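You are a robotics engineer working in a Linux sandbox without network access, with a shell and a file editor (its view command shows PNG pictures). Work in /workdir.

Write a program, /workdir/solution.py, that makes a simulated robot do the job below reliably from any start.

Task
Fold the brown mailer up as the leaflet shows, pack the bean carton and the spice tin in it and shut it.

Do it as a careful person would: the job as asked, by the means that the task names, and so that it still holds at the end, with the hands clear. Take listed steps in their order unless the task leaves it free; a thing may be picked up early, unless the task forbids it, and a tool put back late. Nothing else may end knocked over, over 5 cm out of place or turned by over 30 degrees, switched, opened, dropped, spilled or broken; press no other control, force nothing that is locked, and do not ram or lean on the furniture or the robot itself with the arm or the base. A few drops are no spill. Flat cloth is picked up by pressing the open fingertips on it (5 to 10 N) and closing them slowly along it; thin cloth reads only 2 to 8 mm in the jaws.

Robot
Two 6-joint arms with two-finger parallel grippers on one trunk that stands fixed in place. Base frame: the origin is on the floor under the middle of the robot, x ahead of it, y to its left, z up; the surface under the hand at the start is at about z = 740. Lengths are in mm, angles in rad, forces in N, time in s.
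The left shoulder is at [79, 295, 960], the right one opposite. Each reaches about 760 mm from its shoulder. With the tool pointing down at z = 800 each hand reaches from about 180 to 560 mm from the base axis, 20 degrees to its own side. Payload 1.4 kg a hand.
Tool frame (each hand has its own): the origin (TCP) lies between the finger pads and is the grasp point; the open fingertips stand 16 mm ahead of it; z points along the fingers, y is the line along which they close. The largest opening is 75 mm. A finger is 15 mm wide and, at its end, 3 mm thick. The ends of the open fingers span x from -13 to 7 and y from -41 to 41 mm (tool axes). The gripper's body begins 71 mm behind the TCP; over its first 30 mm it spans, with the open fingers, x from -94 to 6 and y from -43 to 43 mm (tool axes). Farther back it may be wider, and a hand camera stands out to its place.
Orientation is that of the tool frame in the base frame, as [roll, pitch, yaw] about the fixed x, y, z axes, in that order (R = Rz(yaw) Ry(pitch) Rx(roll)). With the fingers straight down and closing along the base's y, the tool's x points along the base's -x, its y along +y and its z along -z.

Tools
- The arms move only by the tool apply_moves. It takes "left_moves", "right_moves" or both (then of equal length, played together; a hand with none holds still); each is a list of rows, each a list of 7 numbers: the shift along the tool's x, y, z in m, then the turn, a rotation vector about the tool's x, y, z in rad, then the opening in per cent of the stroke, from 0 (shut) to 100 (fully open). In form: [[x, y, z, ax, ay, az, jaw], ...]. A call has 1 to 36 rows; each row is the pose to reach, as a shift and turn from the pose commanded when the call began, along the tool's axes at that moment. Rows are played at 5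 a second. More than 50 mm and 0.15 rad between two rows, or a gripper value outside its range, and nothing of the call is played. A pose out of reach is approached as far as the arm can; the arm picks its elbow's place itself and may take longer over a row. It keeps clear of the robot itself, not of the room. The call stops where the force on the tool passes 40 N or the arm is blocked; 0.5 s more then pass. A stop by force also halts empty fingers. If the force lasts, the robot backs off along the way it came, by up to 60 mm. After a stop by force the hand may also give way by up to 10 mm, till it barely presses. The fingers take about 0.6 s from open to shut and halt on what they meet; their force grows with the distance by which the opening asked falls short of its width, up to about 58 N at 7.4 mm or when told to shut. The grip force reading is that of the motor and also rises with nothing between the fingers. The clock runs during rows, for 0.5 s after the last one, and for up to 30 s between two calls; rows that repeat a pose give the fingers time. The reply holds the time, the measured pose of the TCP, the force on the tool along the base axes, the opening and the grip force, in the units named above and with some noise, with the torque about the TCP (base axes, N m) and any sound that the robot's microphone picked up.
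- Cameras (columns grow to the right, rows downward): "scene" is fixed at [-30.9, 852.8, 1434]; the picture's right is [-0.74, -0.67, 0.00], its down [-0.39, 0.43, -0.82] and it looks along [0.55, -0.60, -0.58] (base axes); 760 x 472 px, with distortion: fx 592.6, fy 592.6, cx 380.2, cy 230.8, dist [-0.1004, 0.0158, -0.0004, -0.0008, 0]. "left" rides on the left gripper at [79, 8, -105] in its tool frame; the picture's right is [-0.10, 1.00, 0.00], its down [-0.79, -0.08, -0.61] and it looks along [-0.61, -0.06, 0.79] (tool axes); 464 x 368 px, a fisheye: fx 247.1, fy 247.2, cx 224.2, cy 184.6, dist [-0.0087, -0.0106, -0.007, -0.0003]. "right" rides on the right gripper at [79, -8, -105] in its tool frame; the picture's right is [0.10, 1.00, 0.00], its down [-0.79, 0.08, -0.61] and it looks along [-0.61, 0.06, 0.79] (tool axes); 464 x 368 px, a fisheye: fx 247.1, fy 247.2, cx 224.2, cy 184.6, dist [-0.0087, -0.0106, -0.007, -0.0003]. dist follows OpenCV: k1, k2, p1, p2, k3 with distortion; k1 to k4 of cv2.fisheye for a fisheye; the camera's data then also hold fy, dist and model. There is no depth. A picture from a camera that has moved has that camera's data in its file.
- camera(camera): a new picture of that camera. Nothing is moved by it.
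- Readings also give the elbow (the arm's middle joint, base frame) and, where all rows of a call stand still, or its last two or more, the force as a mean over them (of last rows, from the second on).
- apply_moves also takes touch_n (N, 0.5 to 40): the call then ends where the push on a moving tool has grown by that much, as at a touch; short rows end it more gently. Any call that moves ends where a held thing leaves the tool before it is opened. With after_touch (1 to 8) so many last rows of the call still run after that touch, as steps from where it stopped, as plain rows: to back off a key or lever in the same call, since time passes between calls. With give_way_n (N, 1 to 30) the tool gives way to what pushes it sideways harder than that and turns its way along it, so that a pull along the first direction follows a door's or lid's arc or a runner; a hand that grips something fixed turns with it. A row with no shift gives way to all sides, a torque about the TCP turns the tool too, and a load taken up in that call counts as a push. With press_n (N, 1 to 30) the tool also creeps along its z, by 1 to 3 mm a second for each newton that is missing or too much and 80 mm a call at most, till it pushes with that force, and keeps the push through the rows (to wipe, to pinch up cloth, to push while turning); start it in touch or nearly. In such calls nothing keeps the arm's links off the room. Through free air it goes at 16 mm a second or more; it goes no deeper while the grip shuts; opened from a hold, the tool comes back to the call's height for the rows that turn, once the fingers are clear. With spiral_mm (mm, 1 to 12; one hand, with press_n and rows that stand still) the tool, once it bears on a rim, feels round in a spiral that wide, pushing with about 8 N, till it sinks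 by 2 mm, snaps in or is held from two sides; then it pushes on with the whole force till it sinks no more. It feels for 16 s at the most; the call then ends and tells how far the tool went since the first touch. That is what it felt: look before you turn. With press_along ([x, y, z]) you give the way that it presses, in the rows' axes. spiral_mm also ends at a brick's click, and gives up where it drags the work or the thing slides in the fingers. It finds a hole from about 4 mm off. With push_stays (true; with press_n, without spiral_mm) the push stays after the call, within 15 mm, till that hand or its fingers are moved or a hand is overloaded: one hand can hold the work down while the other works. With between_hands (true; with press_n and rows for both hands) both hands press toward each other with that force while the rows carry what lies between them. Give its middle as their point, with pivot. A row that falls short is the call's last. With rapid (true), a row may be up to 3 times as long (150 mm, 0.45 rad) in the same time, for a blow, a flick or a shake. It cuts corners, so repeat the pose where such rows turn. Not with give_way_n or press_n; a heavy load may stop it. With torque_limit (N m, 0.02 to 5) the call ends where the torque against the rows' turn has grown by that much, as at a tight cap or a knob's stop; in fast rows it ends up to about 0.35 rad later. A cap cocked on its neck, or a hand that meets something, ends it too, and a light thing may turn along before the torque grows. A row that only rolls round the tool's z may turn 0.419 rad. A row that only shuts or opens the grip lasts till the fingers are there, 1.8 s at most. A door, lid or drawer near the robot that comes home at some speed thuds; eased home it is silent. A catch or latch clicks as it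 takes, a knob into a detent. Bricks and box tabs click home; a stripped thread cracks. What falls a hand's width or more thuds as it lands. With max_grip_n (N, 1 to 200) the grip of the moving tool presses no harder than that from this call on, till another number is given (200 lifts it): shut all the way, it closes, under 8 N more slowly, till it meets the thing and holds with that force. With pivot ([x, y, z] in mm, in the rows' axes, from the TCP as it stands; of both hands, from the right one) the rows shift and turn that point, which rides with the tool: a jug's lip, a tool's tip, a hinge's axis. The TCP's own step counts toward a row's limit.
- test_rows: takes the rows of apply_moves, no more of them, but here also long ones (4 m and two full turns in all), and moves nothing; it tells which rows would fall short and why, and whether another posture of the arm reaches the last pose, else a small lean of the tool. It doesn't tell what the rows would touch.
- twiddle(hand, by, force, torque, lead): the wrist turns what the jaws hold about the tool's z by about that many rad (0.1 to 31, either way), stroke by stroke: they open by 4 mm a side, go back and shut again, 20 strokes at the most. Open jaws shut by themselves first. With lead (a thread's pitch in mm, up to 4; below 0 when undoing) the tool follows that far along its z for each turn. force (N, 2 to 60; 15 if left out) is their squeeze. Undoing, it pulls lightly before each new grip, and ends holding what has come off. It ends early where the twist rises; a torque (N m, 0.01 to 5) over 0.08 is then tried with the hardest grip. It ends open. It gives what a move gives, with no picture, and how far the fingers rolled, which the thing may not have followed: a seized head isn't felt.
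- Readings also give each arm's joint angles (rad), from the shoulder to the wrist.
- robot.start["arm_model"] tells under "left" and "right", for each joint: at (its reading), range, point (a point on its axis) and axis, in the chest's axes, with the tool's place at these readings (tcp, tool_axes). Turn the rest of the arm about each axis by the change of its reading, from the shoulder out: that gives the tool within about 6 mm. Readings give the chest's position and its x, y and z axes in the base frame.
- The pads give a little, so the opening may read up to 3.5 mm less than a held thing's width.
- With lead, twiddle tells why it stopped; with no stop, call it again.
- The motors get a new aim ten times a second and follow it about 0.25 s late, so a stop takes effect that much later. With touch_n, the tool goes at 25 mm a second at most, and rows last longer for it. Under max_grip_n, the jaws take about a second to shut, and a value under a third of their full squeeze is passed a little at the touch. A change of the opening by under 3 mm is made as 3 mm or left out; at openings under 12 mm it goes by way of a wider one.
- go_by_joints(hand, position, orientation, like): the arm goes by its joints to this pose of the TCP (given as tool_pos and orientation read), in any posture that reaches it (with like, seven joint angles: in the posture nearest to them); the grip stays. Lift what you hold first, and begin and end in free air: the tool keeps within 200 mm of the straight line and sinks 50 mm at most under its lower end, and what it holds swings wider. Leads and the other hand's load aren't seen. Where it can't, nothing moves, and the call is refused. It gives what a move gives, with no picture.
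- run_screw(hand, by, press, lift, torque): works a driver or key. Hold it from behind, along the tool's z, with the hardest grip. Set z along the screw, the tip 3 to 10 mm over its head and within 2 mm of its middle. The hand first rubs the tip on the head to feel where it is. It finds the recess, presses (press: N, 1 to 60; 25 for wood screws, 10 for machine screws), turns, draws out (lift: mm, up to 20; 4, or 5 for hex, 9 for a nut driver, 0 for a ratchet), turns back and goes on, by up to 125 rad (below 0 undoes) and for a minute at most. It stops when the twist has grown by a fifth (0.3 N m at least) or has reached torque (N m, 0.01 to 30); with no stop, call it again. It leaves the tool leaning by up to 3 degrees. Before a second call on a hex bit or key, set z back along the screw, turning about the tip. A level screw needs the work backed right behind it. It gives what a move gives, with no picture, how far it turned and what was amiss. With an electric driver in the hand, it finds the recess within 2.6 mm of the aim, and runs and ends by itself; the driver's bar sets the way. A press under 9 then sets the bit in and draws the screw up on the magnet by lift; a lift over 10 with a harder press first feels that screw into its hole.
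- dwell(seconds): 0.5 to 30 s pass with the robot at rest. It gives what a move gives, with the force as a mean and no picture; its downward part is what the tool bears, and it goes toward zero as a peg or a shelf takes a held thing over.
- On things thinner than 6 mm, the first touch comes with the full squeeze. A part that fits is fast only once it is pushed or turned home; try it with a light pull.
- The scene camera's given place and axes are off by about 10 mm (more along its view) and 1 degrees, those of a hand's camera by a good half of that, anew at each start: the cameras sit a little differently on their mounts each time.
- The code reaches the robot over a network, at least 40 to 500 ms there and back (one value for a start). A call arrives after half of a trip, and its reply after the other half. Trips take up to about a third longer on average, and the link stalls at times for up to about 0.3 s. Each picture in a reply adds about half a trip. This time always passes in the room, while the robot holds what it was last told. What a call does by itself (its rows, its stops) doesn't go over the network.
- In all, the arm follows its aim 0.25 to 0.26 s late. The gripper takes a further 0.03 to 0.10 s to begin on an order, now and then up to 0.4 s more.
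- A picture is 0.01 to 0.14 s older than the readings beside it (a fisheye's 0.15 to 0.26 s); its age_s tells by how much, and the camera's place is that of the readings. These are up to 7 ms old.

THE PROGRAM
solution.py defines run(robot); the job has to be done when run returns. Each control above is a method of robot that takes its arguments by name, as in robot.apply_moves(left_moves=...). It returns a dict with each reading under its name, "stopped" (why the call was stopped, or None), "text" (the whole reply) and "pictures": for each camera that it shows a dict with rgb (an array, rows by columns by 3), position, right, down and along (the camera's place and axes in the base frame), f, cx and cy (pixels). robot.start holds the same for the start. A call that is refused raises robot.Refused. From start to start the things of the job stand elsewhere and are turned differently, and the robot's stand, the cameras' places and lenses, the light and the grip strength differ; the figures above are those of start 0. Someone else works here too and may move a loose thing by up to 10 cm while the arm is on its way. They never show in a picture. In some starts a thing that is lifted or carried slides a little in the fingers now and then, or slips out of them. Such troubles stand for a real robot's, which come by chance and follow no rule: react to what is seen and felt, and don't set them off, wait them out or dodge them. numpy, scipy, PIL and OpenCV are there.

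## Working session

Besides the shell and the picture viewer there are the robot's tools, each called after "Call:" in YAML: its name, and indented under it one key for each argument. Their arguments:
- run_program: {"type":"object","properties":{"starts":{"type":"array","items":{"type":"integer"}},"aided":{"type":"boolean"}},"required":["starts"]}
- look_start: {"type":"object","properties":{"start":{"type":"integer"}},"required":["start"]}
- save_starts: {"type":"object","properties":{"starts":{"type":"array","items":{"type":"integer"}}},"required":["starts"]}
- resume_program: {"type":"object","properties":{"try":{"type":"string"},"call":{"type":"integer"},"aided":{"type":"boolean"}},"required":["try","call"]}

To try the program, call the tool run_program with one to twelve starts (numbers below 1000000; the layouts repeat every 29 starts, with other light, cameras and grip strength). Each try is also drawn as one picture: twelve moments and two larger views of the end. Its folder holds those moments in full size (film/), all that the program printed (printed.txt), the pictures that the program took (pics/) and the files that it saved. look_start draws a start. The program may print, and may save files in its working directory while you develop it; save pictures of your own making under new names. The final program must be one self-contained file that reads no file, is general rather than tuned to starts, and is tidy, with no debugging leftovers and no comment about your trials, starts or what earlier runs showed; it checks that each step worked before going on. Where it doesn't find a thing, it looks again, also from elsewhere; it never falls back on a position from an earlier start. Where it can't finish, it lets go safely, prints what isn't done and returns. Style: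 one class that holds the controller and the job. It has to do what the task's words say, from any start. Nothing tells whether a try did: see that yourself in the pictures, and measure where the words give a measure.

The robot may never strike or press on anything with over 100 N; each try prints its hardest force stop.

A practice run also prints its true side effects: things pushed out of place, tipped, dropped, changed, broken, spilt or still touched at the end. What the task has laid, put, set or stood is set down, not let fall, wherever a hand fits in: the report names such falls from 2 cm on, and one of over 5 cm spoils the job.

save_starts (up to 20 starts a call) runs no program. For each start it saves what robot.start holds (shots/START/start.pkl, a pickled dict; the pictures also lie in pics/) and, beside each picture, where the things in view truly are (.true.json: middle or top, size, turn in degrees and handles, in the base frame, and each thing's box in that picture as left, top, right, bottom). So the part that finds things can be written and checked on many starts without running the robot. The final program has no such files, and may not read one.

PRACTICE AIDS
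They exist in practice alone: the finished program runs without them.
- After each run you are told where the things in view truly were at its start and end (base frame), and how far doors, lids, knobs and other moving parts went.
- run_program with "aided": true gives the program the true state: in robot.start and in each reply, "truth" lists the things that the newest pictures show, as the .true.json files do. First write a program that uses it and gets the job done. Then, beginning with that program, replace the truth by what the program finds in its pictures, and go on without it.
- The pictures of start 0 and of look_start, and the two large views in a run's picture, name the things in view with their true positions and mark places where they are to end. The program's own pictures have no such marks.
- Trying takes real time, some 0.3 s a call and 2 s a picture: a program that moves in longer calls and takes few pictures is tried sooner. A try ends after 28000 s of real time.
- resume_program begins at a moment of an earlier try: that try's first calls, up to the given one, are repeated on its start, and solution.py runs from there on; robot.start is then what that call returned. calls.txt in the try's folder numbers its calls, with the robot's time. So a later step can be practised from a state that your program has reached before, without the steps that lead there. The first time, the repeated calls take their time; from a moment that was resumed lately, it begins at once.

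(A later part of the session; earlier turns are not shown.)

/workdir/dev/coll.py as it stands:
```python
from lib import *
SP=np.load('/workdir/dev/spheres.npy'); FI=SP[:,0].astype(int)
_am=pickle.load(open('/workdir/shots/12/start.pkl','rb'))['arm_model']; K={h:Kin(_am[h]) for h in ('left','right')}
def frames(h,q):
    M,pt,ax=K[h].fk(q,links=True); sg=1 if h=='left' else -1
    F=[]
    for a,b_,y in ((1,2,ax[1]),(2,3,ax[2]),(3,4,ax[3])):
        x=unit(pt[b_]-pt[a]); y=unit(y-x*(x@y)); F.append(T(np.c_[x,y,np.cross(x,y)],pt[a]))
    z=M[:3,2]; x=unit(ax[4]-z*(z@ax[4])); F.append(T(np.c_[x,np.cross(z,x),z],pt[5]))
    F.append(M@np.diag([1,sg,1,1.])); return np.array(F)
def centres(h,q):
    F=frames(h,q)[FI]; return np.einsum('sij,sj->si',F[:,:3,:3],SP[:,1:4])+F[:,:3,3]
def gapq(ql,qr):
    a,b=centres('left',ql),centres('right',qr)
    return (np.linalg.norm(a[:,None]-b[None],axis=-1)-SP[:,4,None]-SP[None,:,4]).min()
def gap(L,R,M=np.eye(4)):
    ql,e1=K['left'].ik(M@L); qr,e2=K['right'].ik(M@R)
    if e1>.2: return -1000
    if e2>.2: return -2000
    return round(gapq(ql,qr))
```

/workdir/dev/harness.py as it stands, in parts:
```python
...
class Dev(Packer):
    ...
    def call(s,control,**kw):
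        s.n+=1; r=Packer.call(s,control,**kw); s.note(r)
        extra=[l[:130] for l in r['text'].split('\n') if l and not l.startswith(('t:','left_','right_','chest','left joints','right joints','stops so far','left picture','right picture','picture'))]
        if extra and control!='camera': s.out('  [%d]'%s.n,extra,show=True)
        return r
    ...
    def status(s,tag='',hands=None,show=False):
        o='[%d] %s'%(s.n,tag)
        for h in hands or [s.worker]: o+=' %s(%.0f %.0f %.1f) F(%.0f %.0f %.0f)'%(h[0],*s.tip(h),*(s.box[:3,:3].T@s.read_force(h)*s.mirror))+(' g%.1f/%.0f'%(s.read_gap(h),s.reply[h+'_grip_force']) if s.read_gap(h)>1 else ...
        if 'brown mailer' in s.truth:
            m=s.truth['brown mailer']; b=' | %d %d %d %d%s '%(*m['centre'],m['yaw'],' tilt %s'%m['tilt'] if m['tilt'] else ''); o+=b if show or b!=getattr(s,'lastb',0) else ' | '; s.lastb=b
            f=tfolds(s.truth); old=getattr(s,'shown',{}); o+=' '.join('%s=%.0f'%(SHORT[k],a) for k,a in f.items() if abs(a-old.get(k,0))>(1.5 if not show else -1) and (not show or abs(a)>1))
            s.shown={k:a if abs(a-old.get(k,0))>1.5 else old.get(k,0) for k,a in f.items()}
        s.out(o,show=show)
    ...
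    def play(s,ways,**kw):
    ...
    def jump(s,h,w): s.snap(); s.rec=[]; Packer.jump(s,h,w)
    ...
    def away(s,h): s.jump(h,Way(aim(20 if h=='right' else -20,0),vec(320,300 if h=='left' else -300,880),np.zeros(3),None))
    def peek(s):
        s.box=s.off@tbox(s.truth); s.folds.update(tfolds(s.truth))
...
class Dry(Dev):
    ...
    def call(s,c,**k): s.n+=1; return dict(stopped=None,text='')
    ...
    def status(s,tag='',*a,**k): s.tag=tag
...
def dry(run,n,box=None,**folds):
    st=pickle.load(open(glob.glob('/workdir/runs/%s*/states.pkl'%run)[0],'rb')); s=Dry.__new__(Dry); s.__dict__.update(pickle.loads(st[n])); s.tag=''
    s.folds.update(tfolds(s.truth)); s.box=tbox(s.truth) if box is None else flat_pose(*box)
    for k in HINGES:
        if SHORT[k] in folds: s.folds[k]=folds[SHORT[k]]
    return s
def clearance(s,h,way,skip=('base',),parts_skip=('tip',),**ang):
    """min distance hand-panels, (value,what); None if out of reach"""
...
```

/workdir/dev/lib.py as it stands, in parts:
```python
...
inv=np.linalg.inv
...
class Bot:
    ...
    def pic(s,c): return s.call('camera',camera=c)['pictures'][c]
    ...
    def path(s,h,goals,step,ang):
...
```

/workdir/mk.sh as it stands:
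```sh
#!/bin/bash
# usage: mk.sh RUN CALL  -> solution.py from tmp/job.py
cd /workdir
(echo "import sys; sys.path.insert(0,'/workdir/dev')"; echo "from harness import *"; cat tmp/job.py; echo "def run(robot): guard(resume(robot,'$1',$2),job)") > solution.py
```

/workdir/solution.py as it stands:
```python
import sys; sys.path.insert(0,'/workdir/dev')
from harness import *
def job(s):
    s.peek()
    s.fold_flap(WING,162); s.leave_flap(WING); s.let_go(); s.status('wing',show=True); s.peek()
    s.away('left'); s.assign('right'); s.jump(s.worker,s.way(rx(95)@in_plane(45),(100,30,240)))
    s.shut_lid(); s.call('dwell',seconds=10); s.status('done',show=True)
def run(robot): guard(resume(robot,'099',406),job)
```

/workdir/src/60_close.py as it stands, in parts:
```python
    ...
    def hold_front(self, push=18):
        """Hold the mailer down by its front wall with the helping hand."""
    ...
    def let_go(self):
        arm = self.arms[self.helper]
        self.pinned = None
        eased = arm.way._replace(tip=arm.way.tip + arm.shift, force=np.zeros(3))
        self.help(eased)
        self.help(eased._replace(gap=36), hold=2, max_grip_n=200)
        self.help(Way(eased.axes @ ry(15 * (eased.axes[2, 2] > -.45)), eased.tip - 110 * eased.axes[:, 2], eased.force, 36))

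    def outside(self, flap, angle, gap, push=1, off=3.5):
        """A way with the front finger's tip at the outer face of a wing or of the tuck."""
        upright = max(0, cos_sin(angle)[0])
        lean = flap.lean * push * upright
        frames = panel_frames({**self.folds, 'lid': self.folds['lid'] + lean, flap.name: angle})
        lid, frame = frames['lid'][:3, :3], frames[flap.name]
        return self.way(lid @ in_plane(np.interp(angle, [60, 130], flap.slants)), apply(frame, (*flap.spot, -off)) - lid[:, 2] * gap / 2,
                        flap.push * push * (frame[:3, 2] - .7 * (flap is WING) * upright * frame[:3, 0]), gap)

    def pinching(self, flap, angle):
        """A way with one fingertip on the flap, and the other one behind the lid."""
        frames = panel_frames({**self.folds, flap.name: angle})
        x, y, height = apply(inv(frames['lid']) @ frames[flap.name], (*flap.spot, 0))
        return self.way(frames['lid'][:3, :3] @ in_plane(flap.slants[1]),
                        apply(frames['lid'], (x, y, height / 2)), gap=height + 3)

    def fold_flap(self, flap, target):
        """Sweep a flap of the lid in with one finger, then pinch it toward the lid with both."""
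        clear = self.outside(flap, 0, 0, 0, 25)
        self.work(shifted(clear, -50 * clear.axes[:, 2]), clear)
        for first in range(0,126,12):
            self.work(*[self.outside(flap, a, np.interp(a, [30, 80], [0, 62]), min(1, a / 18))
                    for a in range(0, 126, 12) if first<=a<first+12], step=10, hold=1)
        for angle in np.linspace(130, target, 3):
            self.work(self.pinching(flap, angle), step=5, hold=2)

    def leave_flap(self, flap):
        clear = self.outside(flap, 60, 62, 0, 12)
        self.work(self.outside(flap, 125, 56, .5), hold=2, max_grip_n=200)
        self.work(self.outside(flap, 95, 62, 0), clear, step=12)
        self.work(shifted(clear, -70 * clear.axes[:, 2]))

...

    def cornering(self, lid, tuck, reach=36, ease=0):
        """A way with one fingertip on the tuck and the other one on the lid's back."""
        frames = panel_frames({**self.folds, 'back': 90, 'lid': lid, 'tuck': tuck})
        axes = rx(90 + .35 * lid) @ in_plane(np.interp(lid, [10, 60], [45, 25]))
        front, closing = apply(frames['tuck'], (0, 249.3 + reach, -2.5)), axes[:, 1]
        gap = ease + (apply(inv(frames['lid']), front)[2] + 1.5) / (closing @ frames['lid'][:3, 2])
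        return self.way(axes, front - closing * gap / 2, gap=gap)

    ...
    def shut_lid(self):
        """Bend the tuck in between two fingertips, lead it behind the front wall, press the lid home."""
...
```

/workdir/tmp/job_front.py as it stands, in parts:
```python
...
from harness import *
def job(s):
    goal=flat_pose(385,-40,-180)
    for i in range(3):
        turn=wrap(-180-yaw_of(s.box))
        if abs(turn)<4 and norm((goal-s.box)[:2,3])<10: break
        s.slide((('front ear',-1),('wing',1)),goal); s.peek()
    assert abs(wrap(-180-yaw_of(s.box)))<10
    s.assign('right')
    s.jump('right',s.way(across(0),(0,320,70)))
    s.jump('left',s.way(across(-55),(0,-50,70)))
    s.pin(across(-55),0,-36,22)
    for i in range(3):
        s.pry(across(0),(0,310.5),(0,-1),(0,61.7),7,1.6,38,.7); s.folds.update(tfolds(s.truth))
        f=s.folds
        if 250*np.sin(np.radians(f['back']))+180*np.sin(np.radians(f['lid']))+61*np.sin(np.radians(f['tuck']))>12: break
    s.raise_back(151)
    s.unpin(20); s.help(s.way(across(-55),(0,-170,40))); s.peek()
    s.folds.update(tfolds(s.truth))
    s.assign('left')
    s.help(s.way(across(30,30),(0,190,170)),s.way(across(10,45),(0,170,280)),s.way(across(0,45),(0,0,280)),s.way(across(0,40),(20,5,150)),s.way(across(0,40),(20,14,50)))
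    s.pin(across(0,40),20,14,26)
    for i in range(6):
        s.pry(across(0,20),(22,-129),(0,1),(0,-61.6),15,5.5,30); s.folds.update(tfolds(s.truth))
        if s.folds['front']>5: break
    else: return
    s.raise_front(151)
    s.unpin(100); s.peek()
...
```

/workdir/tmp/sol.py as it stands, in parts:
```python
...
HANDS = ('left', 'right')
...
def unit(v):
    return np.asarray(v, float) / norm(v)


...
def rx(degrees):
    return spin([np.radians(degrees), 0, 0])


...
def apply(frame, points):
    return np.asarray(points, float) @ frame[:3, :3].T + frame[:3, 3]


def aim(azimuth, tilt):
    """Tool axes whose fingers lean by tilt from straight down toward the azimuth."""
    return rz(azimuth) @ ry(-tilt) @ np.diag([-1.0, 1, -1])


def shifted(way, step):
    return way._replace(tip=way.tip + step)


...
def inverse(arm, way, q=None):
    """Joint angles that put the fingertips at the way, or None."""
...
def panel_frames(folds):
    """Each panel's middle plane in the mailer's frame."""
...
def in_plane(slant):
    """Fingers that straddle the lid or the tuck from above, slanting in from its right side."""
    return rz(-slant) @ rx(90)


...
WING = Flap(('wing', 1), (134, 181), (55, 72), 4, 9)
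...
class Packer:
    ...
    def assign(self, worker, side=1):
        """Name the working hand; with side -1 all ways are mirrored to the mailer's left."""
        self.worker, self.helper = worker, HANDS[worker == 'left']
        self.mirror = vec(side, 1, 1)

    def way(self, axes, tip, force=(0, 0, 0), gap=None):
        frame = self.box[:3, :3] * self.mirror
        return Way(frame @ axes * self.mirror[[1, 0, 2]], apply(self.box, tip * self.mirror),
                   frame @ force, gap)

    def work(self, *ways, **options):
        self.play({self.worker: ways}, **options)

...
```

```bash
cd /workdir; cat tmp/top.py | head -30; cat > tmp/e.py <<'E'
import cv2,numpy as np
ims=[]
for k in range(29):
    i=cv2.imread('/workdir/shots/%d/pics/000_scene.png'%k); i=cv2.resize(i,(320,199),interpolation=cv2.INTER_AREA); cv2.putText(i,str(k),(5,18),0,.6,(0,0,255),2); ims.append(i)
ims.append(ims[0]*0)
cv2.imwrite('/workdir/tmp/m.png',np.vstack([np.hstack(ims[i:i+5]) for i in range(0,30,5)]))
E
python3 tmp/e.py
```

```text
import sys; sys.path.insert(0,'/workdir/dev')
from lib import *
out=[]
for s in range(29):
    st=pickle.load(open(f'shots/{s}/start.pkl','rb'))
    k=4.
    X,Y=np.meshgrid(np.arange(1000,0,-k),np.arange(700,-700,-k),indexing='ij')
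    P=np.stack([X,Y,0*X+741],-1)
    im=None
    for c in ['scene','left','right']:
        pic=st['pictures'][c]; Pc=xf(inv(camT(pic)),P); uv=project(pic,Pc).astype('f4')
        i=cv2.remap(pic['rgb'][...,::-1].copy(),uv[...,0],uv[...,1],cv2.INTER_LINEAR)
        if im is None: im=i
        else:
            m=(im.max(-1)<75)&(i.max(-1)>im.max(-1)); im[m]=i[m]
    for x in range(0,1000,100): cv2.line(im,(0,int((1000-x)/k)),(8,int((1000-x)/k)),(0,255,0),1)
    cv2.drawMarker(im,(int(700/k),int((1000-350)/k)),(0,0,255),0,8)
    for y in(300,-300): cv2.circle(im,(int((700-y)/k),int((1000-60)/k)),int(520/k),(255,128,0),1)
    cv2.putText(im,str(s),(15,20),0,.7,(0,0,255),2); out.append(im)
out.append(out[0]*0)
cv2.imwrite('tmp/a.png',np.vstack([np.hstack(out[i:i+5]) for i in range(0,30,5)]))
```

View /workdir/tmp/m.png

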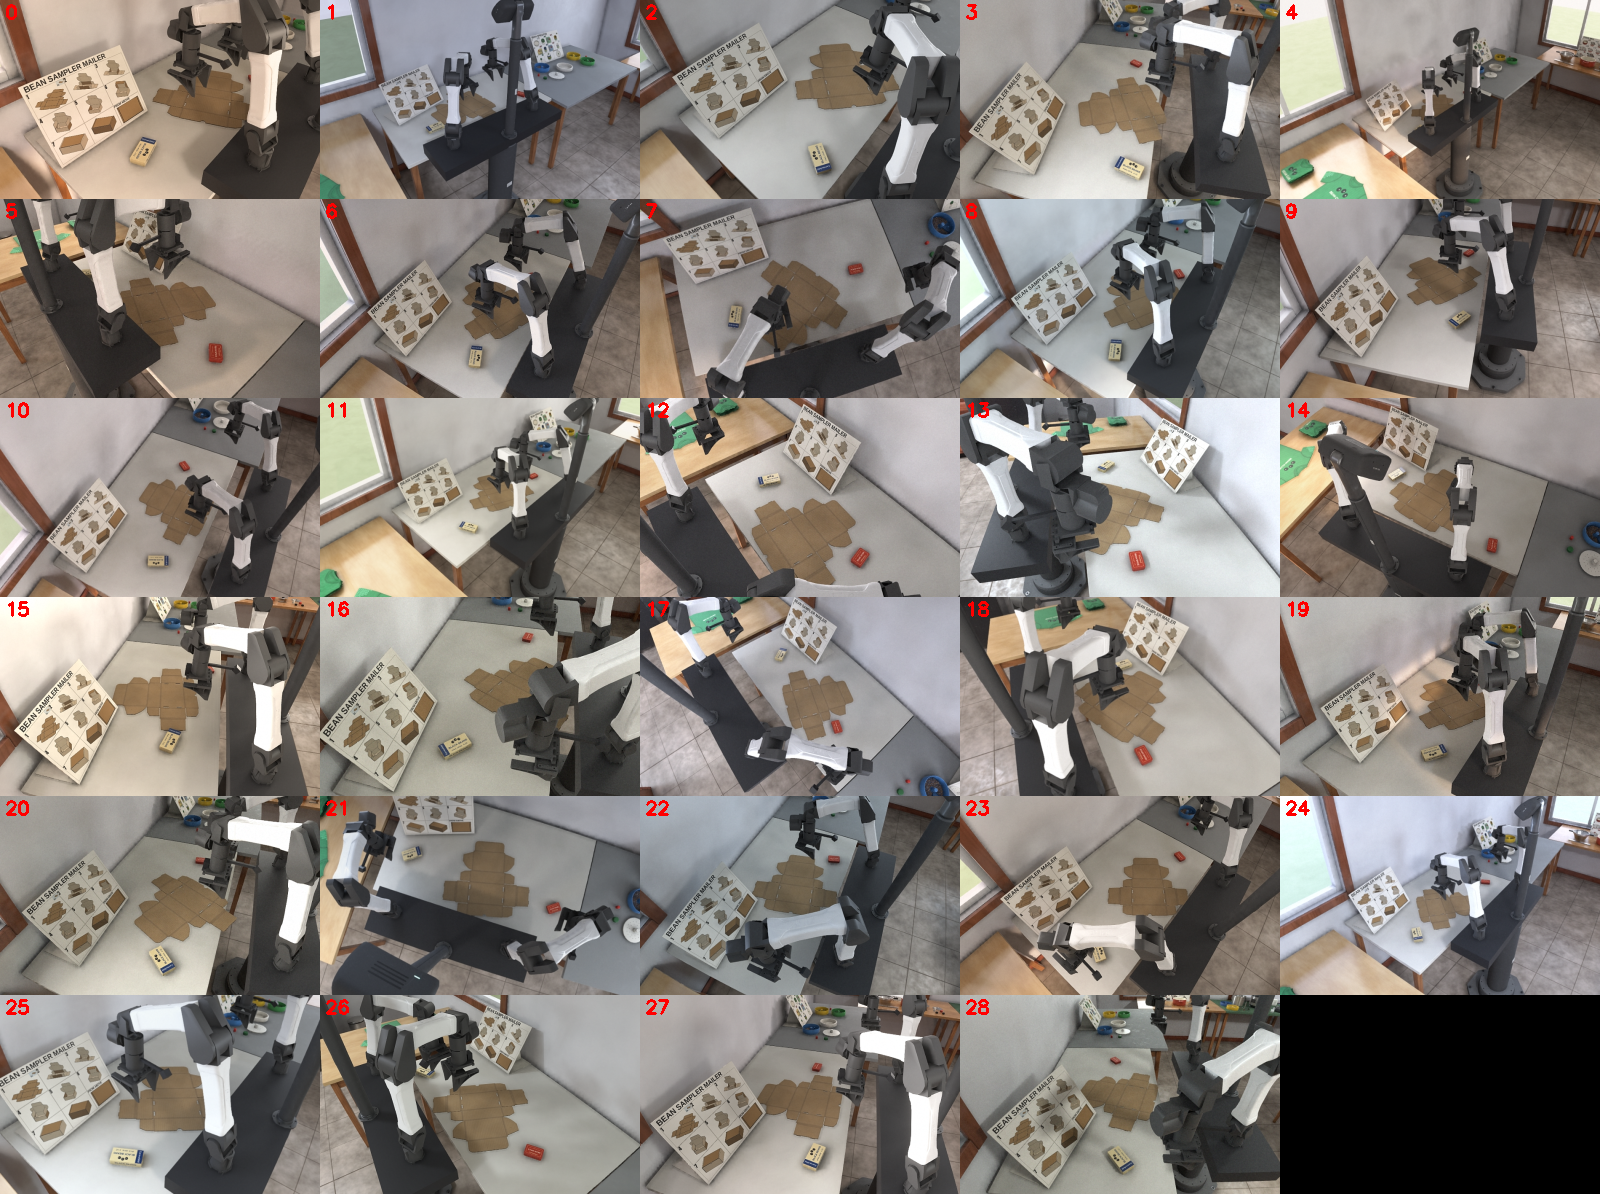

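```bash
cd /workdir; python3 - <<'E'
p='src/60_close.py'; t=open(p).read()
a=t.index("    def cornering")
t=t[:a]+'''    def lean_lid(self, angle=-40):
        """Bend the lid back with the front finger of the open hand that has clamped it."""
        def at(lid):
            frame = panel_frames({**self.folds, 'lid': lid})['lid']
            return self.way(rx(90) @ in_plane(70), apply(frame, (76, 200, 2)) + (0, 30, 0),
                            -2.5 * (lid < -5) * frame[:3, 2], 60)

        self.work(shifted(at(self.folds['lid']), -self.box[:3, 1] * 20), hold=2, max_grip_n=200)
        self.work(*[at(a) for a in np.linspace(0, angle, 5)], step=8, hold=3)
        self.status('leaned', show=True)
        self.work(at(0), step=10)
        self.work(self.way(rx(85) @ in_plane(55), (180, 85, 170)))

'''+t[a:]
t=t.replace("for first in range(0,126,12):","for first in range(0,126,24):").replace("if first<=a<first+12]","if first<=a<first+24]")
open(p,'w').write(t)
E
cat > tmp/job.py <<'E'
def job(s):
    s.work(s.way(rx(98)@in_plane(55),(200,30,210)))
    s.peek(); s.assign('left',-1); s.pinned=None; s.hold_front(); s.peek(); s.lean_lid(); s.pic('scene'); s.peek(); s.status('lean',show=True)
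    s.fold_flap(WING,162); s.leave_flap(WING); s.let_go(); s.status('wing',show=True); s.peek()
    s.away('left'); s.assign('right'); s.jump(s.worker,s.way(rx(95)@in_plane(45),(100,30,240))); s.pic('scene'); s.peek()
    s.shut_lid(); s.call('dwell',seconds=10); s.status('done',show=True)
E
sed -i "s/def job(s):/def job(s):\n    s.pinned=None/" tmp/job.py
./mk.sh 099 398; cd tmp;  cat > d.py <<'E'
import sys; sys.path.insert(0,'/workdir/dev')
from harness import *
exec(open('job.py').read())
s=dry('099',398); s.peek=lambda:None; s.shut_lid=lambda:None; s.pic=lambda c:s.folds.update(lid=-12); job(s)
E
python3 d.py 2>&1 | cut -c1-170 | grep -v '^ ' | head -30
```

```text
lean_lid:749      ! l J4 lim 4@[-180  85 170.]
Traceback (most recent call last):
harness.Snag: a pose is out of reach
```

```bash
cd /workdir/tmp; cat > e.py <<'E'
import sys; sys.path.insert(0,'/workdir/dev')
from harness import *
for xc,yc in ((445,-10),(420,0),(400,0),(420,-40),(420,40)):
  s=dry('099',398,box=(xc,yc,-90))
  for hand,side in (('left',-1),('right',1)):
    s.assign(hand,side); o=[]
    for psi in (80,90,98):
      for slant in (45,55,65):
        m=[]
        for tip in ((175,95,150),(134,95,120)):
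          q=inverse(s.arms[hand],s.way(rx(psi)@in_plane(slant),tip))
          m.append(-9 if q is None else np.degrees(np.abs(s.arms[hand].limits.T-q).min()))
        o.append('%d/%d:%2.0f,%2.0f'%(psi,slant,*m))
    print(xc,yc,hand[0],' '.join(o))
E
python3 e.py
```

```text
445 -10 l 80/45:-9, 1 80/55:-9,10 80/65:-9,16 90/45:17,28 90/55:18,32 90/65:16,23 98/45:33,42 98/55:31,34 98/65:23,24
445 -10 r 80/45:-9,-9 80/55:-9, 6 80/65:-9, 9 90/45:14,26 90/55:13,28 90/65: 9,23 98/45:30,39 98/55:27,34 98/65:19,23
420 0 l 80/45: 1,13 80/55: 2,18 80/65: 1,20 90/45:21,33 90/55:21,33 90/65:18,23 98/45:34,41 98/55:29,34 98/65:22,24
420 0 r 80/45: 1,13 80/55: 2,18 80/65: 1,20 90/45:21,33 90/55:21,33 90/65:18,23 98/45:34,41 98/55:29,34 98/65:22,24
400 0 l 80/45: 7,19 80/55: 8,23 80/65: 6,23 90/45:25,37 90/55:25,33 90/65:22,23 98/45:34,41 98/55:29,34 98/65:22,24
400 0 r 80/45: 7,19 80/55: 8,23 80/65: 6,23 90/45:25,37 90/55:25,33 90/65:22,23 98/45:34,41 98/55:29,34 98/65:22,24
420 -40 l 80/45: 6,17 80/55:11,25 80/65:15,23 90/45:27,37 90/55:30,34 90/65:23,24 98/45:41,47 98/55:34,36 98/65:24,25
420 -40 r 80/45:-9, 8 80/55:-9, 9 80/65:-9, 7 90/45:15,28 90/55:12,27 90/65: 5,23 98/45:26,34 98/55:20,29 98/65:10,22
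420 40 l 80/45:-9, 8 80/55:-9, 9 80/65:-9, 7 90/45:15,28 90/55:12,27 90/65: 5,22 98/45:26,34 98/55:20,29 98/65:10,22
420 40 r 80/45: 6,17 80/55:11,25 80/65:15,23 90/45:27,37 90/55:30,34 90/65:23,24 98/45:41,47 98/55:34,36 98/65:23,25
```

```bash
cd /workdir; python3 - <<'E'
p='src/60_close.py'; t=open(p).read()
t=t.replace("angle=-40","angle=-36").replace("self.work(self.way(rx(85) @ in_plane(55), (180, 85, 170)))","self.work(self.way(rx(93) @ in_plane(55), (180, 85, 170)))")
t=t.replace("return self.way(rx(90) @ in_plane(70), apply","return self.way(rx(94) @ in_plane(66), apply")
t=t.replace("""        frames = panel_frames({**self.folds, 'lid': self.folds['lid'] + lean, flap.name: angle})
        lid, frame = frames['lid'][:3, :3], frames[flap.name]
""","""        frames = panel_frames({**self.folds, 'lid': self.folds['lid'] + lean, flap.name: angle})
        lid, frame = rx(90 + max(3, self.folds['lid'] + lean)), frames[flap.name]
""")
t=t.replace("""        frames = panel_frames({**self.folds, flap.name: angle})
        x, y, height""","""        frames = panel_frames({**self.folds, 'lid': max(0, self.folds['lid']), flap.name: angle})
        x, y, height""")
open(p,'w').write(t)
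E
cd tmp; sed -i 's/lid=-12/lid=-9/' d.py; python3 d.py 2>&1 | cut -c1-170 | grep -v '^ ' | head -30
```

```text
fold_flap:720      ! l body-wingL -1@[-65 46 121.]
leave_flap:724      ! l body-wingL 2@[-71 62 127.]
```

Call:
resume_program:
  try: "099_start12"
  call: 398
  aided: true

```text
start 12: the program ran to its end; ended at 804 s after 29 calls; force stops 0; side effects: none; picture: runs/101_start12/film.png
truly, at the start (base frame, mm): brown mailer middle [376.0, -12.0, 741.0], turned -94.0 degrees; bean carton middle [499.0, 350.0, 751.0], turned -21.0 degrees; brown mailer inside top [380.0, -13.0, 743.0], turned -94.0 degrees; spice tin middle [559.0, -252.0, 749.0], turned -167.0 degrees; brown mailer right inner wall middle [361.0, -223.0, 741.0], turned to 0.0 degrees (shut 90.0, open 0.0); brown mailer right wall top middle [364.0, -187.0, 741.0], turned to 0.0 degrees (shut 90.0, open 0.0); brown mailer right outer wall middle [367.0, -149.0, 741.0], turned to 0.0 degrees (shut 90.0, open 0.0); brown mailer right front ear middle [273.0, -133.0, 741.0], turned to -0.0 degrees (shut 90.0, open 0.0); brown mailer left inner wall middle [391.0, 199.0, 741.0], turned to 0.0 degrees (shut 90.0, open 0.0); brown mailer right back ear middle [461.0, -146.0, 741.0], turned to 0.0 degrees (shut 90.0, open 0.0); brown mailer left wall top middle [388.0, 162.0, 741.0], turned to 0.0 degrees (shut 90.0, open 0.0); brown mailer left front ear middle [291.0, 122.0, 741.0], turned to -0.0 degrees (shut 90.0, open 0.0)
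truly, at the end (base frame, mm): brown mailer middle [448.0, -11.0, 741.0], turned -88.0 degrees; bean carton middle [465.0, 22.0, 754.0], turned -89.0 degrees; brown mailer inside top [452.0, -11.0, 743.0], turned -88.0 degrees; spice tin middle [454.0, -66.0, 752.0], turned -179.0 degrees; brown mailer right lid wing middle [492.0, -105.0, 872.0], turned to 82.1 degrees (shut 90.0, open 0.0); brown mailer tuck flap middle [491.0, -9.0, 943.0], turned to 66.7 degrees (shut 90.0, open 0.0); brown mailer lid middle [514.0, -8.0, 869.0], turned to -4.6 degrees (shut 90.0, open 0.0); brown mailer right wall top middle [452.0, -111.0, 810.0], turned to 80.9 degrees (shut 90.0, open 0.0); brown mailer right inner wall middle [452.0, -107.0, 777.0], turned to 98.4 degrees (shut 90.0, open 0.0); brown mailer right outer wall middle [452.0, -114.0, 776.0], turned to 89.7 degrees (shut 90.0, open 0.0); brown mailer right back ear middle [486.0, -110.0, 774.0], turned to 89.6 degrees (shut 90.0, open 0.0); brown mailer right front ear middle [418.0, -112.0, 774.0], turned to 89.6 degrees (shut 90.0, open 0.0); brown mailer back wall middle [510.0, -9.0, 776.0], turned to 90.3 degrees (shut 90.0, open 0.0); brown mailer left wall top middle [445.0, 89.0, 810.0], turned to 84.1 degrees (shut 90.0, open 0.0); brown mailer left front ear middle [411.0, 88.0, 774.0], turned to 89.5 degrees (shut 90.0, open 0.0); brown mailer front wall middle [387.0, -13.0, 775.0], turned to 89.7 degrees (shut 90.0, open 0.0)
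truly, parts that move: brown mailer right inner wall turns from 90 (shut) to 0 (open) degrees: 0 at the start, 0 to 98.7 on the way, 98.4 at the end; brown mailer right wall top turns from 90 (shut) to 0 (open) degrees: 0 at the start, 0 to 80.9 on the way, 80.9 at the end; brown mailer right outer wall turns from 90 (shut) to 0 (open) degrees: 0 at the start, 0 to 89.7 on the way, 89.7 at the end; brown mailer right front ear turns from 90 (shut) to 0 (open) degrees: -0 at the start, -0 to 89.6 on the way, 89.6 at the end; brown mailer left inner wall turns from 90 (shut) to 0 (open) degrees: 0 at the start, 0 to 95.2 on the way, 95.2 at the end; brown mailer right back ear turns from 90 (shut) to 0 (open) degrees: 0 at the start, 0 to 89.6 on the way, 89.6 at the end; brown mailer left wall top turns from 90 (shut) to 0 (open) degrees: 0 at the start, 0 to 84.3 on the way, 84.1 at the end; brown mailer left front ear turns from 90 (shut) to 0 (open) degrees: -0 at the start, -0 to 89.6 on the way, 89.5 at the end
[405] leaned l(78 131 122.5) F(-1 -5 2) g60.0/0 | 449 -12 741 -90 innerR=99 topR=81 outerR=90 fearR=90 innerL=95 bearR=90 topL=84 fearL=90 outerL=90 front=90 bearL=90 back=88 lid=-34 tuck=77 wingR=86
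[408] lean l(179 87 170.3) F(-1 -5 -0) g60.0/0 | 449 -12 742 -90 innerR=99 topR=81 outerR=90 fearR=90 innerL=95 bearR=90 topL=84 fearL=90 outerL=90 front=90 bearL=90 back=89 lid=-5 tuck=77 wingR=86
[424] wing l(182 63 164.8) F(-1 -0 -1) g61.9/0 | 446 -10 741 -89 innerR=98 topR=81 outerR=90 fearR=90 innerL=95 bearR=90 topL=84 fearL=90 outerL=90 front=90 bearL=90 back=91 wingL=8 lid=6 tuck=67 wingR=82
SNAG a pose is out of reach
[('guard', 109), ('job', 9), ('shut_lid', 769), ('work', 417), ('play', 74), ('play', 353), ('command', 54), ('command', 312)]
[427] end l(-316 -114 140.0) F(-0 3 1) g61.9/0 r(98 30 240.7) F(1 -3 -1) g35.3/0 | 448 -11 741 -88 innerR=98 topR=81 outerR=90 fearR=90 innerL=95 bearR=90 topL=84 fearL=90 outerL=90 front=90 bearL=90 back=90 wingL=8 lid=-5 tuck=67 wingR=82
```

```bash
cd /workdir; cut -c1-150 runs/101*/trace.txt | sed 's/innerR=9.*back=9.//'
```

```text
[399] job:5 r(200 29 206.4) F(-1 -2 0) g62.3/0 | 
[401] hold_front:681 r(-20 -63 43.3) F(-0 -3 2) g39.9/0 | 449 -12 742 -90 
[402] hold_front:682 r(-20 -61 42.3) F(-0 -1 1) g2.7/33 | 449 -12 741 -90 
[403] hold_front:685 r(-22 -64 38.5) F(-2 -2 19) g2.7/33 | 449 -12 742 -90 
[404] lean_lid:745 l(77 62 137.2) F(-0 -4 0) g60.0/0 | 
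[405] lean_lid:746 l(78 131 122.5) F(-1 -5 2) g60.0/0 | 449 -12 741 -90 lid=-34
[405] leaned l(78 131 122.5) F(-1 -5 2) g60.0/0 | 449 -12 741 -90 innerR=99 topR=81 outerR=90 fearR=90 innerL=95 bearR=90 topL=84 fearL=90 outerL=90 f
[406] lean_lid:748 l(77 88 137.6) F(-0 4 -1) g60.0/0 | 449 -12 742 -90 lid=-5
[407] lean_lid:749 l(179 87 170.3) F(-1 -5 -0) g60.0/0 | 
[408] lean l(179 87 170.3) F(-1 -5 -0) g60.0/0 | 449 -12 742 -90 innerR=99 topR=81 outerR=90 fearR=90 innerL=95 bearR=90 topL=84 fearL=90 outerL=90 fr
[409] fold_flap:715 l(134 90 116.8) F(0 -3 1) | 
[410] fold_flap:717 l(131 51 120.7) F(2 4 -0) | wingL=6
[411] fold_flap:717 l(123 41 121.1) F(2 6 -1) g8.0/0 | 449 -12 742 -90 tilt 1 wingL=12 lid=18
[412] fold_flap:717 l(112 51 124.8) F(2 -1 1) g37.2/0 | 448 -11 742 -90 wingL=18
     ! r body-tuck -1@[ 20 -67 42.] r body-wingR 2@[ 20 -67 42.]
[413] fold_flap:717 l(100 65 128.1) F(1 -1 0) g61.9/0 | 447 -10 742 -89 wingL=14 lid=20 wingR=84
     ! r body-wingR -0@[ 21 -66 42.]
[414] fold_flap:717 l(81 67 129.3) F(2 2 2) g61.9/0 | 
     ! r body-wingR 1@[ 21 -65 42.]
[415] fold_flap:717 l(73 69 129.4) F(2 1 2) g61.9/0 | 
[416] fold_flap:720 l(68 56 121.9) F(4 3 4) g35.0/0 | wingR=82
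     ! l body-wingL -0@[-64 50 122.]
[417] fold_flap:720 l(58 55 121.9) F(1 0 1) g25.8/0 | tuck=67
     ! l body-wingL -1@[-58 48 121.]
[418] fold_flap:720 l(54 60 120.0) F(1 -2 1) g16.0/0 | back=91 wingL=11 lid=17
[419] leave_flap:724 l(71 64 126.6) F(-1 5 -1) g55.9/0 | 445 -9 742 -88 wingL=15 lid=21
     ! l body-wingL 1@[-68 58 126.] r body-tuck -0@[ 21 -65 42.]
[420] leave_flap:725 l(124 70 126.0) F(-0 -4 0) g61.9/0 | wingL=10 lid=12
[421] leave_flap:726 l(181 68 163.5) F(0 0 -1) g61.9/0 | lid=6
     ! r body-tuck 4@[ 21 -64 42.]
[422] let_go:692 r(-18 -65 44.7) F(0 -1 -4) g2.7/54 | 446 -10 742 -89 
[423] let_go:693 r(-18 -65 44.4) F(0 0 -0) g35.3/0 | 446 -10 741 -89 
[424] let_go:694 r(-108 -60 106.9) F(-0 -0 -2) g35.3/0 | 
[424] wing l(182 63 164.8) F(-1 -0 -1) g61.9/0 | 446 -10 741 -89 innerR=98 topR=81 outerR=90 fearR=90 innerL=95 bearR=90 topL=84 fearL=90 outerL=90 fr
[427] shut_lid:769 r(98 30 240.7) F(1 -3 -1) g35.3/0 | 448 -11 741 -88 lid=-5
SNAG a pose is out of reach
[427] end l(-316 -114 140.0) F(-0 3 1) g61.9/0 r(98 30 240.7) F(1 -3 -1) g35.3/0 | 448 -11 741 -88 innerR=98 topR=81 outerR=90 fearR=90 innerL=95 bear
```

```bash
cd /workdir; python3 - <<'E'
p='src/60_close.py'; t=open(p).read()
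a=t.index("    def lean_lid"); b=t.index("    def cornering")
t=t[:a]+'''    def spreading(self, angle, back=0, push=0):
        """A way with the inner finger at the inner face of the wing's free edge."""
        frames = panel_frames({**self.folds, WING.name: angle})
        axes = aim(112, 68)
        edge = apply(frames[WING.name], (149, 197, 1.5))
        outward = unit(axes[:, 1] * axes[0, 1])
        return self.way(axes, edge + (20 - back) * axes[:, 2] + 25 * outward, push * outward, 50)

    def spread_wings(self, target):
        """Bend both wings outward at once, so that they come to rest square."""
        def both(*poses):
            ways = {}
            for hand, side in zip(HANDS, (-1, 1)):
                self.assign(hand, side)
                ways[hand] = [self.spreading(*p) for p in poses]
            return ways

        for hand, ways in both((120, 70)).items():
            self.jump(hand, ways[0])
        self.play(both((120, 70), (120, 0)), hold=1)
        for angle in (100, 88, 80, target):
            self.play(both((angle, 0, 1.5 * (angle < 90))), step=6, hold=2)
        self.play(both((112, 0), (112, 70)), step=12)

'''+t[b:]
open(p,'w').write(t)
E
cd tmp; cat > e.py <<'E'
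import sys; sys.path.insert(0,'/workdir/dev')
from harness import *
import coll
for xc in (450,430,410):
 s=dry('097',426,box=(xc,-10,-90))
 for a,b in ((120,70),(120,0),(90,0),(72,0)):
  o=[];qs=[]
  for h,sd in (('left',-1),('right',1)):
    s.assign(h,sd); w=s.spreading(a,b); c,q=clearance(s,h,w,skip=('base','wingL','wingR'),tuck=80,lid=8); o.append(c); qs.append(q)
  print(xc,a,b,o,round(coll.gapq(*qs)),apply(inv(s.box),w.tip))
E
python3 e.py
```

```text
450 120 70 [(4, 'trunk'), (-1, 'trunk')] 160 [103. -29. 148.]
450 120 0 [(-1, 'fing-tuck'), (-1, 'fing-tuck')] 111 [ 78.  31. 122.]
450 90 0 [(10, 'fing-tuck'), (10, 'fing-tuck')] 168 [107.  23. 121.]
450 72 0 [(17, 'fing-tuck'), (17, 'fing-tuck')] 203 [124.  25. 121.]
430 120 70 [(-14, 'trunk'), (-20, 'trunk')] 160 [103. -29. 148.]
430 120 0 [(-1, 'fing-tuck'), (-1, 'fing-tuck')] 111 [ 78.  31. 122.]
430 90 0 [(10, 'fing-tuck'), (10, 'fing-tuck')] 168 [107.  23. 121.]
430 72 0 [(17, 'fing-tuck'), (17, 'fing-tuck')] 203 [124.  25. 121.]
410 120 70 [(-31, 'trunk'), (-38, 'trunk')] 160 [103. -29. 148.]
410 120 0 [(-1, 'fing-tuck'), (-1, 'fing-tuck')] 111 [ 78.  31. 122.]
410 90 0 [(10, 'fing-tuck'), (10, 'fing-tuck')] 168 [107.  23. 121.]
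410 72 0 [(18, 'fing-tuck'), (15, 'trunk')] 203 [124.  25. 121.]
```

```bash
cd /workdir; python3 - <<'E'
p='src/60_close.py'; t=open(p).read()
t=t.replace("axes = aim(112, 68)","axes = aim(120, 68)").replace("(149, 197, 1.5)","(149, 188, 1.5)")
t=t.replace("""        for hand, ways in both((120, 70)).items():
            self.jump(hand, ways[0])
        self.play(both((120, 70), (120, 0)), hold=1)
""","""        for hand, ways in both((45, 60)).items():
            self.jump(hand, ways[0])
        self.play(both((45, 60), (112, 38), (112, 0)), hold=1)
""").replace("self.play(both((112, 0), (112, 70)), step=12)","self.play(both((100, 0), (100, 38), (45, 60)), step=12)")
t=t.replace("axes = rx(90 + .35 * lid) @","axes = rx(90 + .35 * max(lid, 10)) @")
open(p,'w').write(t)
E
cd tmp; sed -i 's/((120,70),(120,0),(90,0),(72,0))/((45,60),(112,38),(112,0),(90,0),(72,0))/; s/(450,430,410)/(450,425)/' e.py; python3 e.py
cat > job.py <<'E'
def job(s):
    s.peek(); s.assign('left',-1); s.work(s.way(rx(98)@in_plane(60),(230,20,190))); s.assign('right'); s.work(s.way(rx(98)@in_plane(50),(200,0,250)))
    s.spread_wings(74); s.pic('scene'); s.status('spread',show=True); s.peek()
    s.away('left'); s.assign('right'); s.jump(s.worker,s.way(rx(95)@in_plane(45),(100,30,240))); s.pic('scene'); s.peek()
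    s.shut_lid(); s.call('dwell',seconds=10); s.status('done',show=True)
E
../mk.sh 097 426
```

```text
450 45 60 [(17, 'limit'), (17, 'limit')] 313 [171.  -7. 137.]
450 112 38 [(24, 'limit'), (22, 'limit')] 169 [ 99.   0. 127.]
450 112 0 [(-1, 'fing-tuck'), (-1, 'fing-tuck')] 133 [ 82.  31. 113.]
450 90 0 [(11, 'fing-tuck'), (11, 'fing-tuck')] 176 [103.  26. 112.]
450 72 0 [(19, 'fing-tuck'), (19, 'fing-tuck')] 211 [121.  28. 112.]
425 45 60 [(1, 'trunk'), (-1, 'trunk')] 313 [171.  -7. 137.]
425 112 38 [(17, 'trunk'), (13, 'trunk')] 169 [ 99.   0. 127.]
425 112 0 [(-1, 'fing-tuck'), (-1, 'fing-tuck')] 133 [ 82.  31. 113.]
425 90 0 [(11, 'fing-tuck'), (11, 'fing-tuck')] 176 [103.  26. 112.]
425 72 0 [(19, 'fing-tuck'), (19, 'fing-tuck')] 211 [121.  28. 112.]
```

Call:
resume_program:
  try: "097_start12"
  call: 426
  aided: true

```text
start 12: the program ran to its end; ended at 872 s after 33 calls; force stops 0; side effects: sampler lid is still touched; sampler flap is still touched; picture: runs/102_start12/film.png
truly, at the start (base frame, mm): brown mailer middle [376.0, -12.0, 741.0], turned -94.0 degrees; bean carton middle [499.0, 350.0, 751.0], turned -21.0 degrees; brown mailer inside top [380.0, -13.0, 743.0], turned -94.0 degrees; spice tin middle [559.0, -252.0, 749.0], turned -167.0 degrees; brown mailer right inner wall middle [361.0, -223.0, 741.0], turned to 0.0 degrees (shut 90.0, open 0.0); brown mailer right wall top middle [364.0, -187.0, 741.0], turned to 0.0 degrees (shut 90.0, open 0.0); brown mailer right outer wall middle [367.0, -149.0, 741.0], turned to 0.0 degrees (shut 90.0, open 0.0); brown mailer right front ear middle [273.0, -133.0, 741.0], turned to -0.0 degrees (shut 90.0, open 0.0); brown mailer left inner wall middle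 [391.0, 199.0, 741.0], turned to 0.0 degrees (shut 90.0, open 0.0); brown mailer right back ear middle [461.0, -146.0, 741.0], turned to 0.0 degrees (shut 90.0, open 0.0); brown mailer left wall top middle [388.0, 162.0, 741.0], turned to 0.0 degrees (shut 90.0, open 0.0); brown mailer left front ear middle [291.0, 122.0, 741.0], turned to -0.0 degrees (shut 90.0, open 0.0)
truly, at the end (base frame, mm): brown mailer middle [401.0, -19.0, 742.0], turned -86.0 degrees; bean carton middle [417.0, 15.0, 755.0], turned -88.0 degrees; brown mailer inside top [405.0, -19.0, 743.0], turned -86.0 degrees; spice tin middle [406.0, -74.0, 752.0], turned -177.0 degrees; brown mailer lid middle [440.0, -16.0, 865.0], turned to 22.0 degrees (shut 90.0, open 0.0); brown mailer tuck flap middle [389.0, -20.0, 910.0], turned to 88.6 degrees (shut 90.0, open 0.0); brown mailer right lid wing middle [423.0, -117.0, 857.0], turned to 73.1 degrees (shut 90.0, open 0.0); brown mailer left lid wing middle [410.0, 77.0, 856.0], turned to 84.0 degrees (shut 90.0, open 0.0); brown mailer back wall middle [462.0, -15.0, 776.0], turned to 89.9 degrees (shut 90.0, open 0.0); brown mailer front wall middle [339.0, -23.0, 775.0], turned to 89.7 degrees (shut 90.0, open 0.0); brown mailer right wall top middle [407.0, -119.0, 809.0], turned to 94.8 degrees (shut 90.0, open 0.0); brown mailer left wall top middle [394.0, 81.0, 810.0], turned to 84.1 degrees (shut 90.0, open 0.0); brown mailer right inner wall middle [407.0, -115.0, 775.0], turned to 84.7 degrees (shut 90.0, open 0.0); brown mailer left inner wall middle [395.0, 77.0, 777.0], turned to 95.2 degrees (shut 90.0, open 0.0); brown mailer right outer wall middle [407.0, -122.0, 776.0], turned to 89.6 degrees (shut 90.0, open 0.0); brown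 mailer right front ear middle [373.0, -121.0, 774.0], turned to 89.5 degrees (shut 90.0, open 0.0)
truly, parts that move: brown mailer right inner wall turns from 90 (shut) to 0 (open) degrees: 0 at the start, 0 to 96.7 on the way, 84.7 at the end; brown mailer right wall top turns from 90 (shut) to 0 (open) degrees: 0 at the start, 0 to 95.3 on the way, 94.8 at the end; brown mailer right outer wall turns from 90 (shut) to 0 (open) degrees: 0 at the start, 0 to 89.6 on the way, 89.6 at the end; brown mailer right front ear turns from 90 (shut) to 0 (open) degrees: -0 at the start, -0 to 89.5 on the way, 89.5 at the end; brown mailer left inner wall turns from 90 (shut) to 0 (open) degrees: 0 at the start, 0 to 95.2 on the way, 95.2 at the end; brown mailer right back ear turns from 90 (shut) to 0 (open) degrees: 0 at the start, 0 to 0 on the way, 0 at the end; brown mailer left wall top turns from 90 (shut) to 0 (open) degrees: 0 at the start, 0 to 84.2 on the way, 84.1 at the end; brown mailer left front ear turns from 90 (shut) to 0 (open) degrees: -0 at the start, -0 to 89.5 on the way, 89.5 at the end
[437] spread r(172 -7 135.0) F(-1 1 -2) g50.2/0 | 451 -17 741 -88 innerR=97 topR=83 outerR=90 fearR=90 innerL=95 bearR=90 topL=84 fearL=90 outerL=90 front=90 bearL=90 back=90 wingL=84 lid=6 tuck=78 wingR=72
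[459] done r(-1 -38 103.5) F(-1 1 -1) g70.7/0 | 401 -19 742 -86 innerR=85 topR=95 outerR=90 fearR=90 innerL=95 bearR=90 topL=84 fearL=90 outerL=90 front=90 bearL=90 back=90 wingL=84 lid=22 tuck=89 wingR=73
[459] end l(-323 -121 139.8) F(-0 -0 -0) g50.2/0 r(-1 -38 103.5) F(-1 1 -1) g70.7/0 | 401 -19 742 -86 innerR=85 topR=95 outerR=90 fearR=90 innerL=95 bearR=90 topL=84 fearL=90 outerL=90 front=90 bearL=90 back=90 wingL=84 lid=22 tuck=89 wingR=73
```

```bash
cd /workdir; cut -c1-150 runs/102*/trace.txt | grep -v innerR=9.*fearR
```

```text
[427] job:4 l(230 19 190.0) F(2 3 -0) g62.3/0 | 
[428] job:4 r(199 -2 248.6) F(0 -1 1) g62.3/0 | 
     ! r J4 lim 10@[200 -6 250.]
[431] spread_wings:757 l(-84 29 110.3) F(-1 -2 1) g50.2/0 r(84 29 110.4) F(2 -1 2) g50.2/0 | lid=6
[432] spread_wings:759 l(-93 25 110.7) F(1 2 -2) g50.2/0 r(92 25 110.9) F(-1 2 -2) g50.2/0 | wingL=99
[433] spread_wings:759 l(-109 26 109.8) F(2 2 -2) g50.2/0 r(108 27 111.6) F(-1 2 -2) g50.2/0 | wingL=83 wingR=84
[434] spread_wings:759 l(-116 26 110.5) F(1 2 -2) g50.2/0 r(117 27 111.5) F(-1 2 -2) g50.2/0 | wingL=77 wingR=77
[435] spread_wings:759 l(-121 27 111.6) F(1 2 -2) g50.2/0 r(122 27 110.1) F(-1 2 -2) g50.2/0 | wingL=72 wingR=72
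[436] spread_wings:760 l(-172 -9 134.6) F(1 1 -2) g50.2/0 r(172 -7 135.0) F(-1 1 -2) g50.2/0 | wingL=84
[441] shut_lid:780 r(1 43 199.4) F(-0 1 1) g62.3/0 | 
[442] shut_lid:782 r(1 23 179.1) F(0 4 2) g56.2/0 | lid=16 tuck=90
[443] shut_lid:782 r(-1 12 163.5) F(-1 3 3) g45.6/1 | tuck=107
[444] shut_lid:782 r(-4 12 153.2) F(0 3 6) g31.9/2 | innerR=85 topR=94 lid=22 tuck=127 wingR=75
[445] shut_lid:785 r(-5 11 147.2) F(-0 3 5) g35.3/2 | tuck=130
[446] shut_lid:785 r(-7 12 141.0) F(1 4 8) g35.7/4 | 451 -17 742 -88 tuck=137
[447] shut_lid:785 r(-8 12 135.7) F(1 5 8) g39.5/4 | tuck=140
[448] shut_lid:785 r(-10 -0 118.9) F(-0 2 8) g39.5/4 | 431 -15 742 -89 tuck=145
[449] shut_lid:785 r(-10 2 112.7) F(-0 4 8) g43.3/6 | tuck=142
[450] shut_lid:785 r(-8 1 106.0) F(-0 0 12) g43.3/4 | 422 -16 742 -91 tuck=144 wingR=73
[451] shut_lid:787 r(-6 -30 99.3) F(-0 5 6) g71.1/3 | 413 -17 742 -86 tuck=93
[452] shut_lid:787 r(-6 -26 97.8) F(2 -3 18) g71.1/3 | 412 -17 742 -86 tuck=95
     ! r body-tuck -1@[ 0 -16 83.]
[453] shut_lid:787 r(-6 -22 94.3) F(5 -6 23) g71.1/4 | tuck=98
[454] shut_lid:787 r(-6 -18 92.4) F(6 -7 25) g71.1/4 | 412 -17 743 -86 tilt 1 tuck=101
[455] shut_lid:787 r(-6 -11 91.8) F(7 -7 27) g71.4/5 | 413 -17 744 -86 tilt 3 tuck=104
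[456] shut_lid:787 r(-6 -8 91.3) F(8 -6 26) g71.4/5 | 413 -17 745 -86 tilt 3 tuck=106
[457] shut_lid:788 r(-5 -16 96.7) F(2 -5 19) g71.1/3 | 413 -17 742 -86 tilt 1 tuck=103
[458] shut_lid:789 r(-2 -37 103.5) F(-1 1 -1) g70.7/0 | 401 -19 742 -86 tuck=89
[459] done r(-1 -38 103.5) F(-1 1 -1) g70.7/0 | 401 -19 742 -86 innerR=85 topR=95 outerR=90 fearR=90 innerL=95 bearR=90 topL=84 fearL=90 outerL=90 fro
[459] end l(-323 -121 139.8) F(-0 -0 -0) g50.2/0 r(-1 -38 103.5) F(-1 1 -1) g70.7/0 | 401 -19 742 -86 innerR=85 topR=95 outerR=90 fearR=90 innerL=95 b
```

```bash
cd /workdir; sed -i 's/for angle in (100, 88, 80, target):/for angle in (100, 94, target):/; s/1.5 \* (angle < 90)/.5/' src/60_close.py; sed -i 's/spread_wings(74)/spread_wings(89)/' tmp/job.py; sed -i "s/s.shut_lid(); /s.shut_lid(); s.away('right'); s.pic('scene'); /" tmp/job.py; ./mk.sh 097 426
```

```text
(no output)
```

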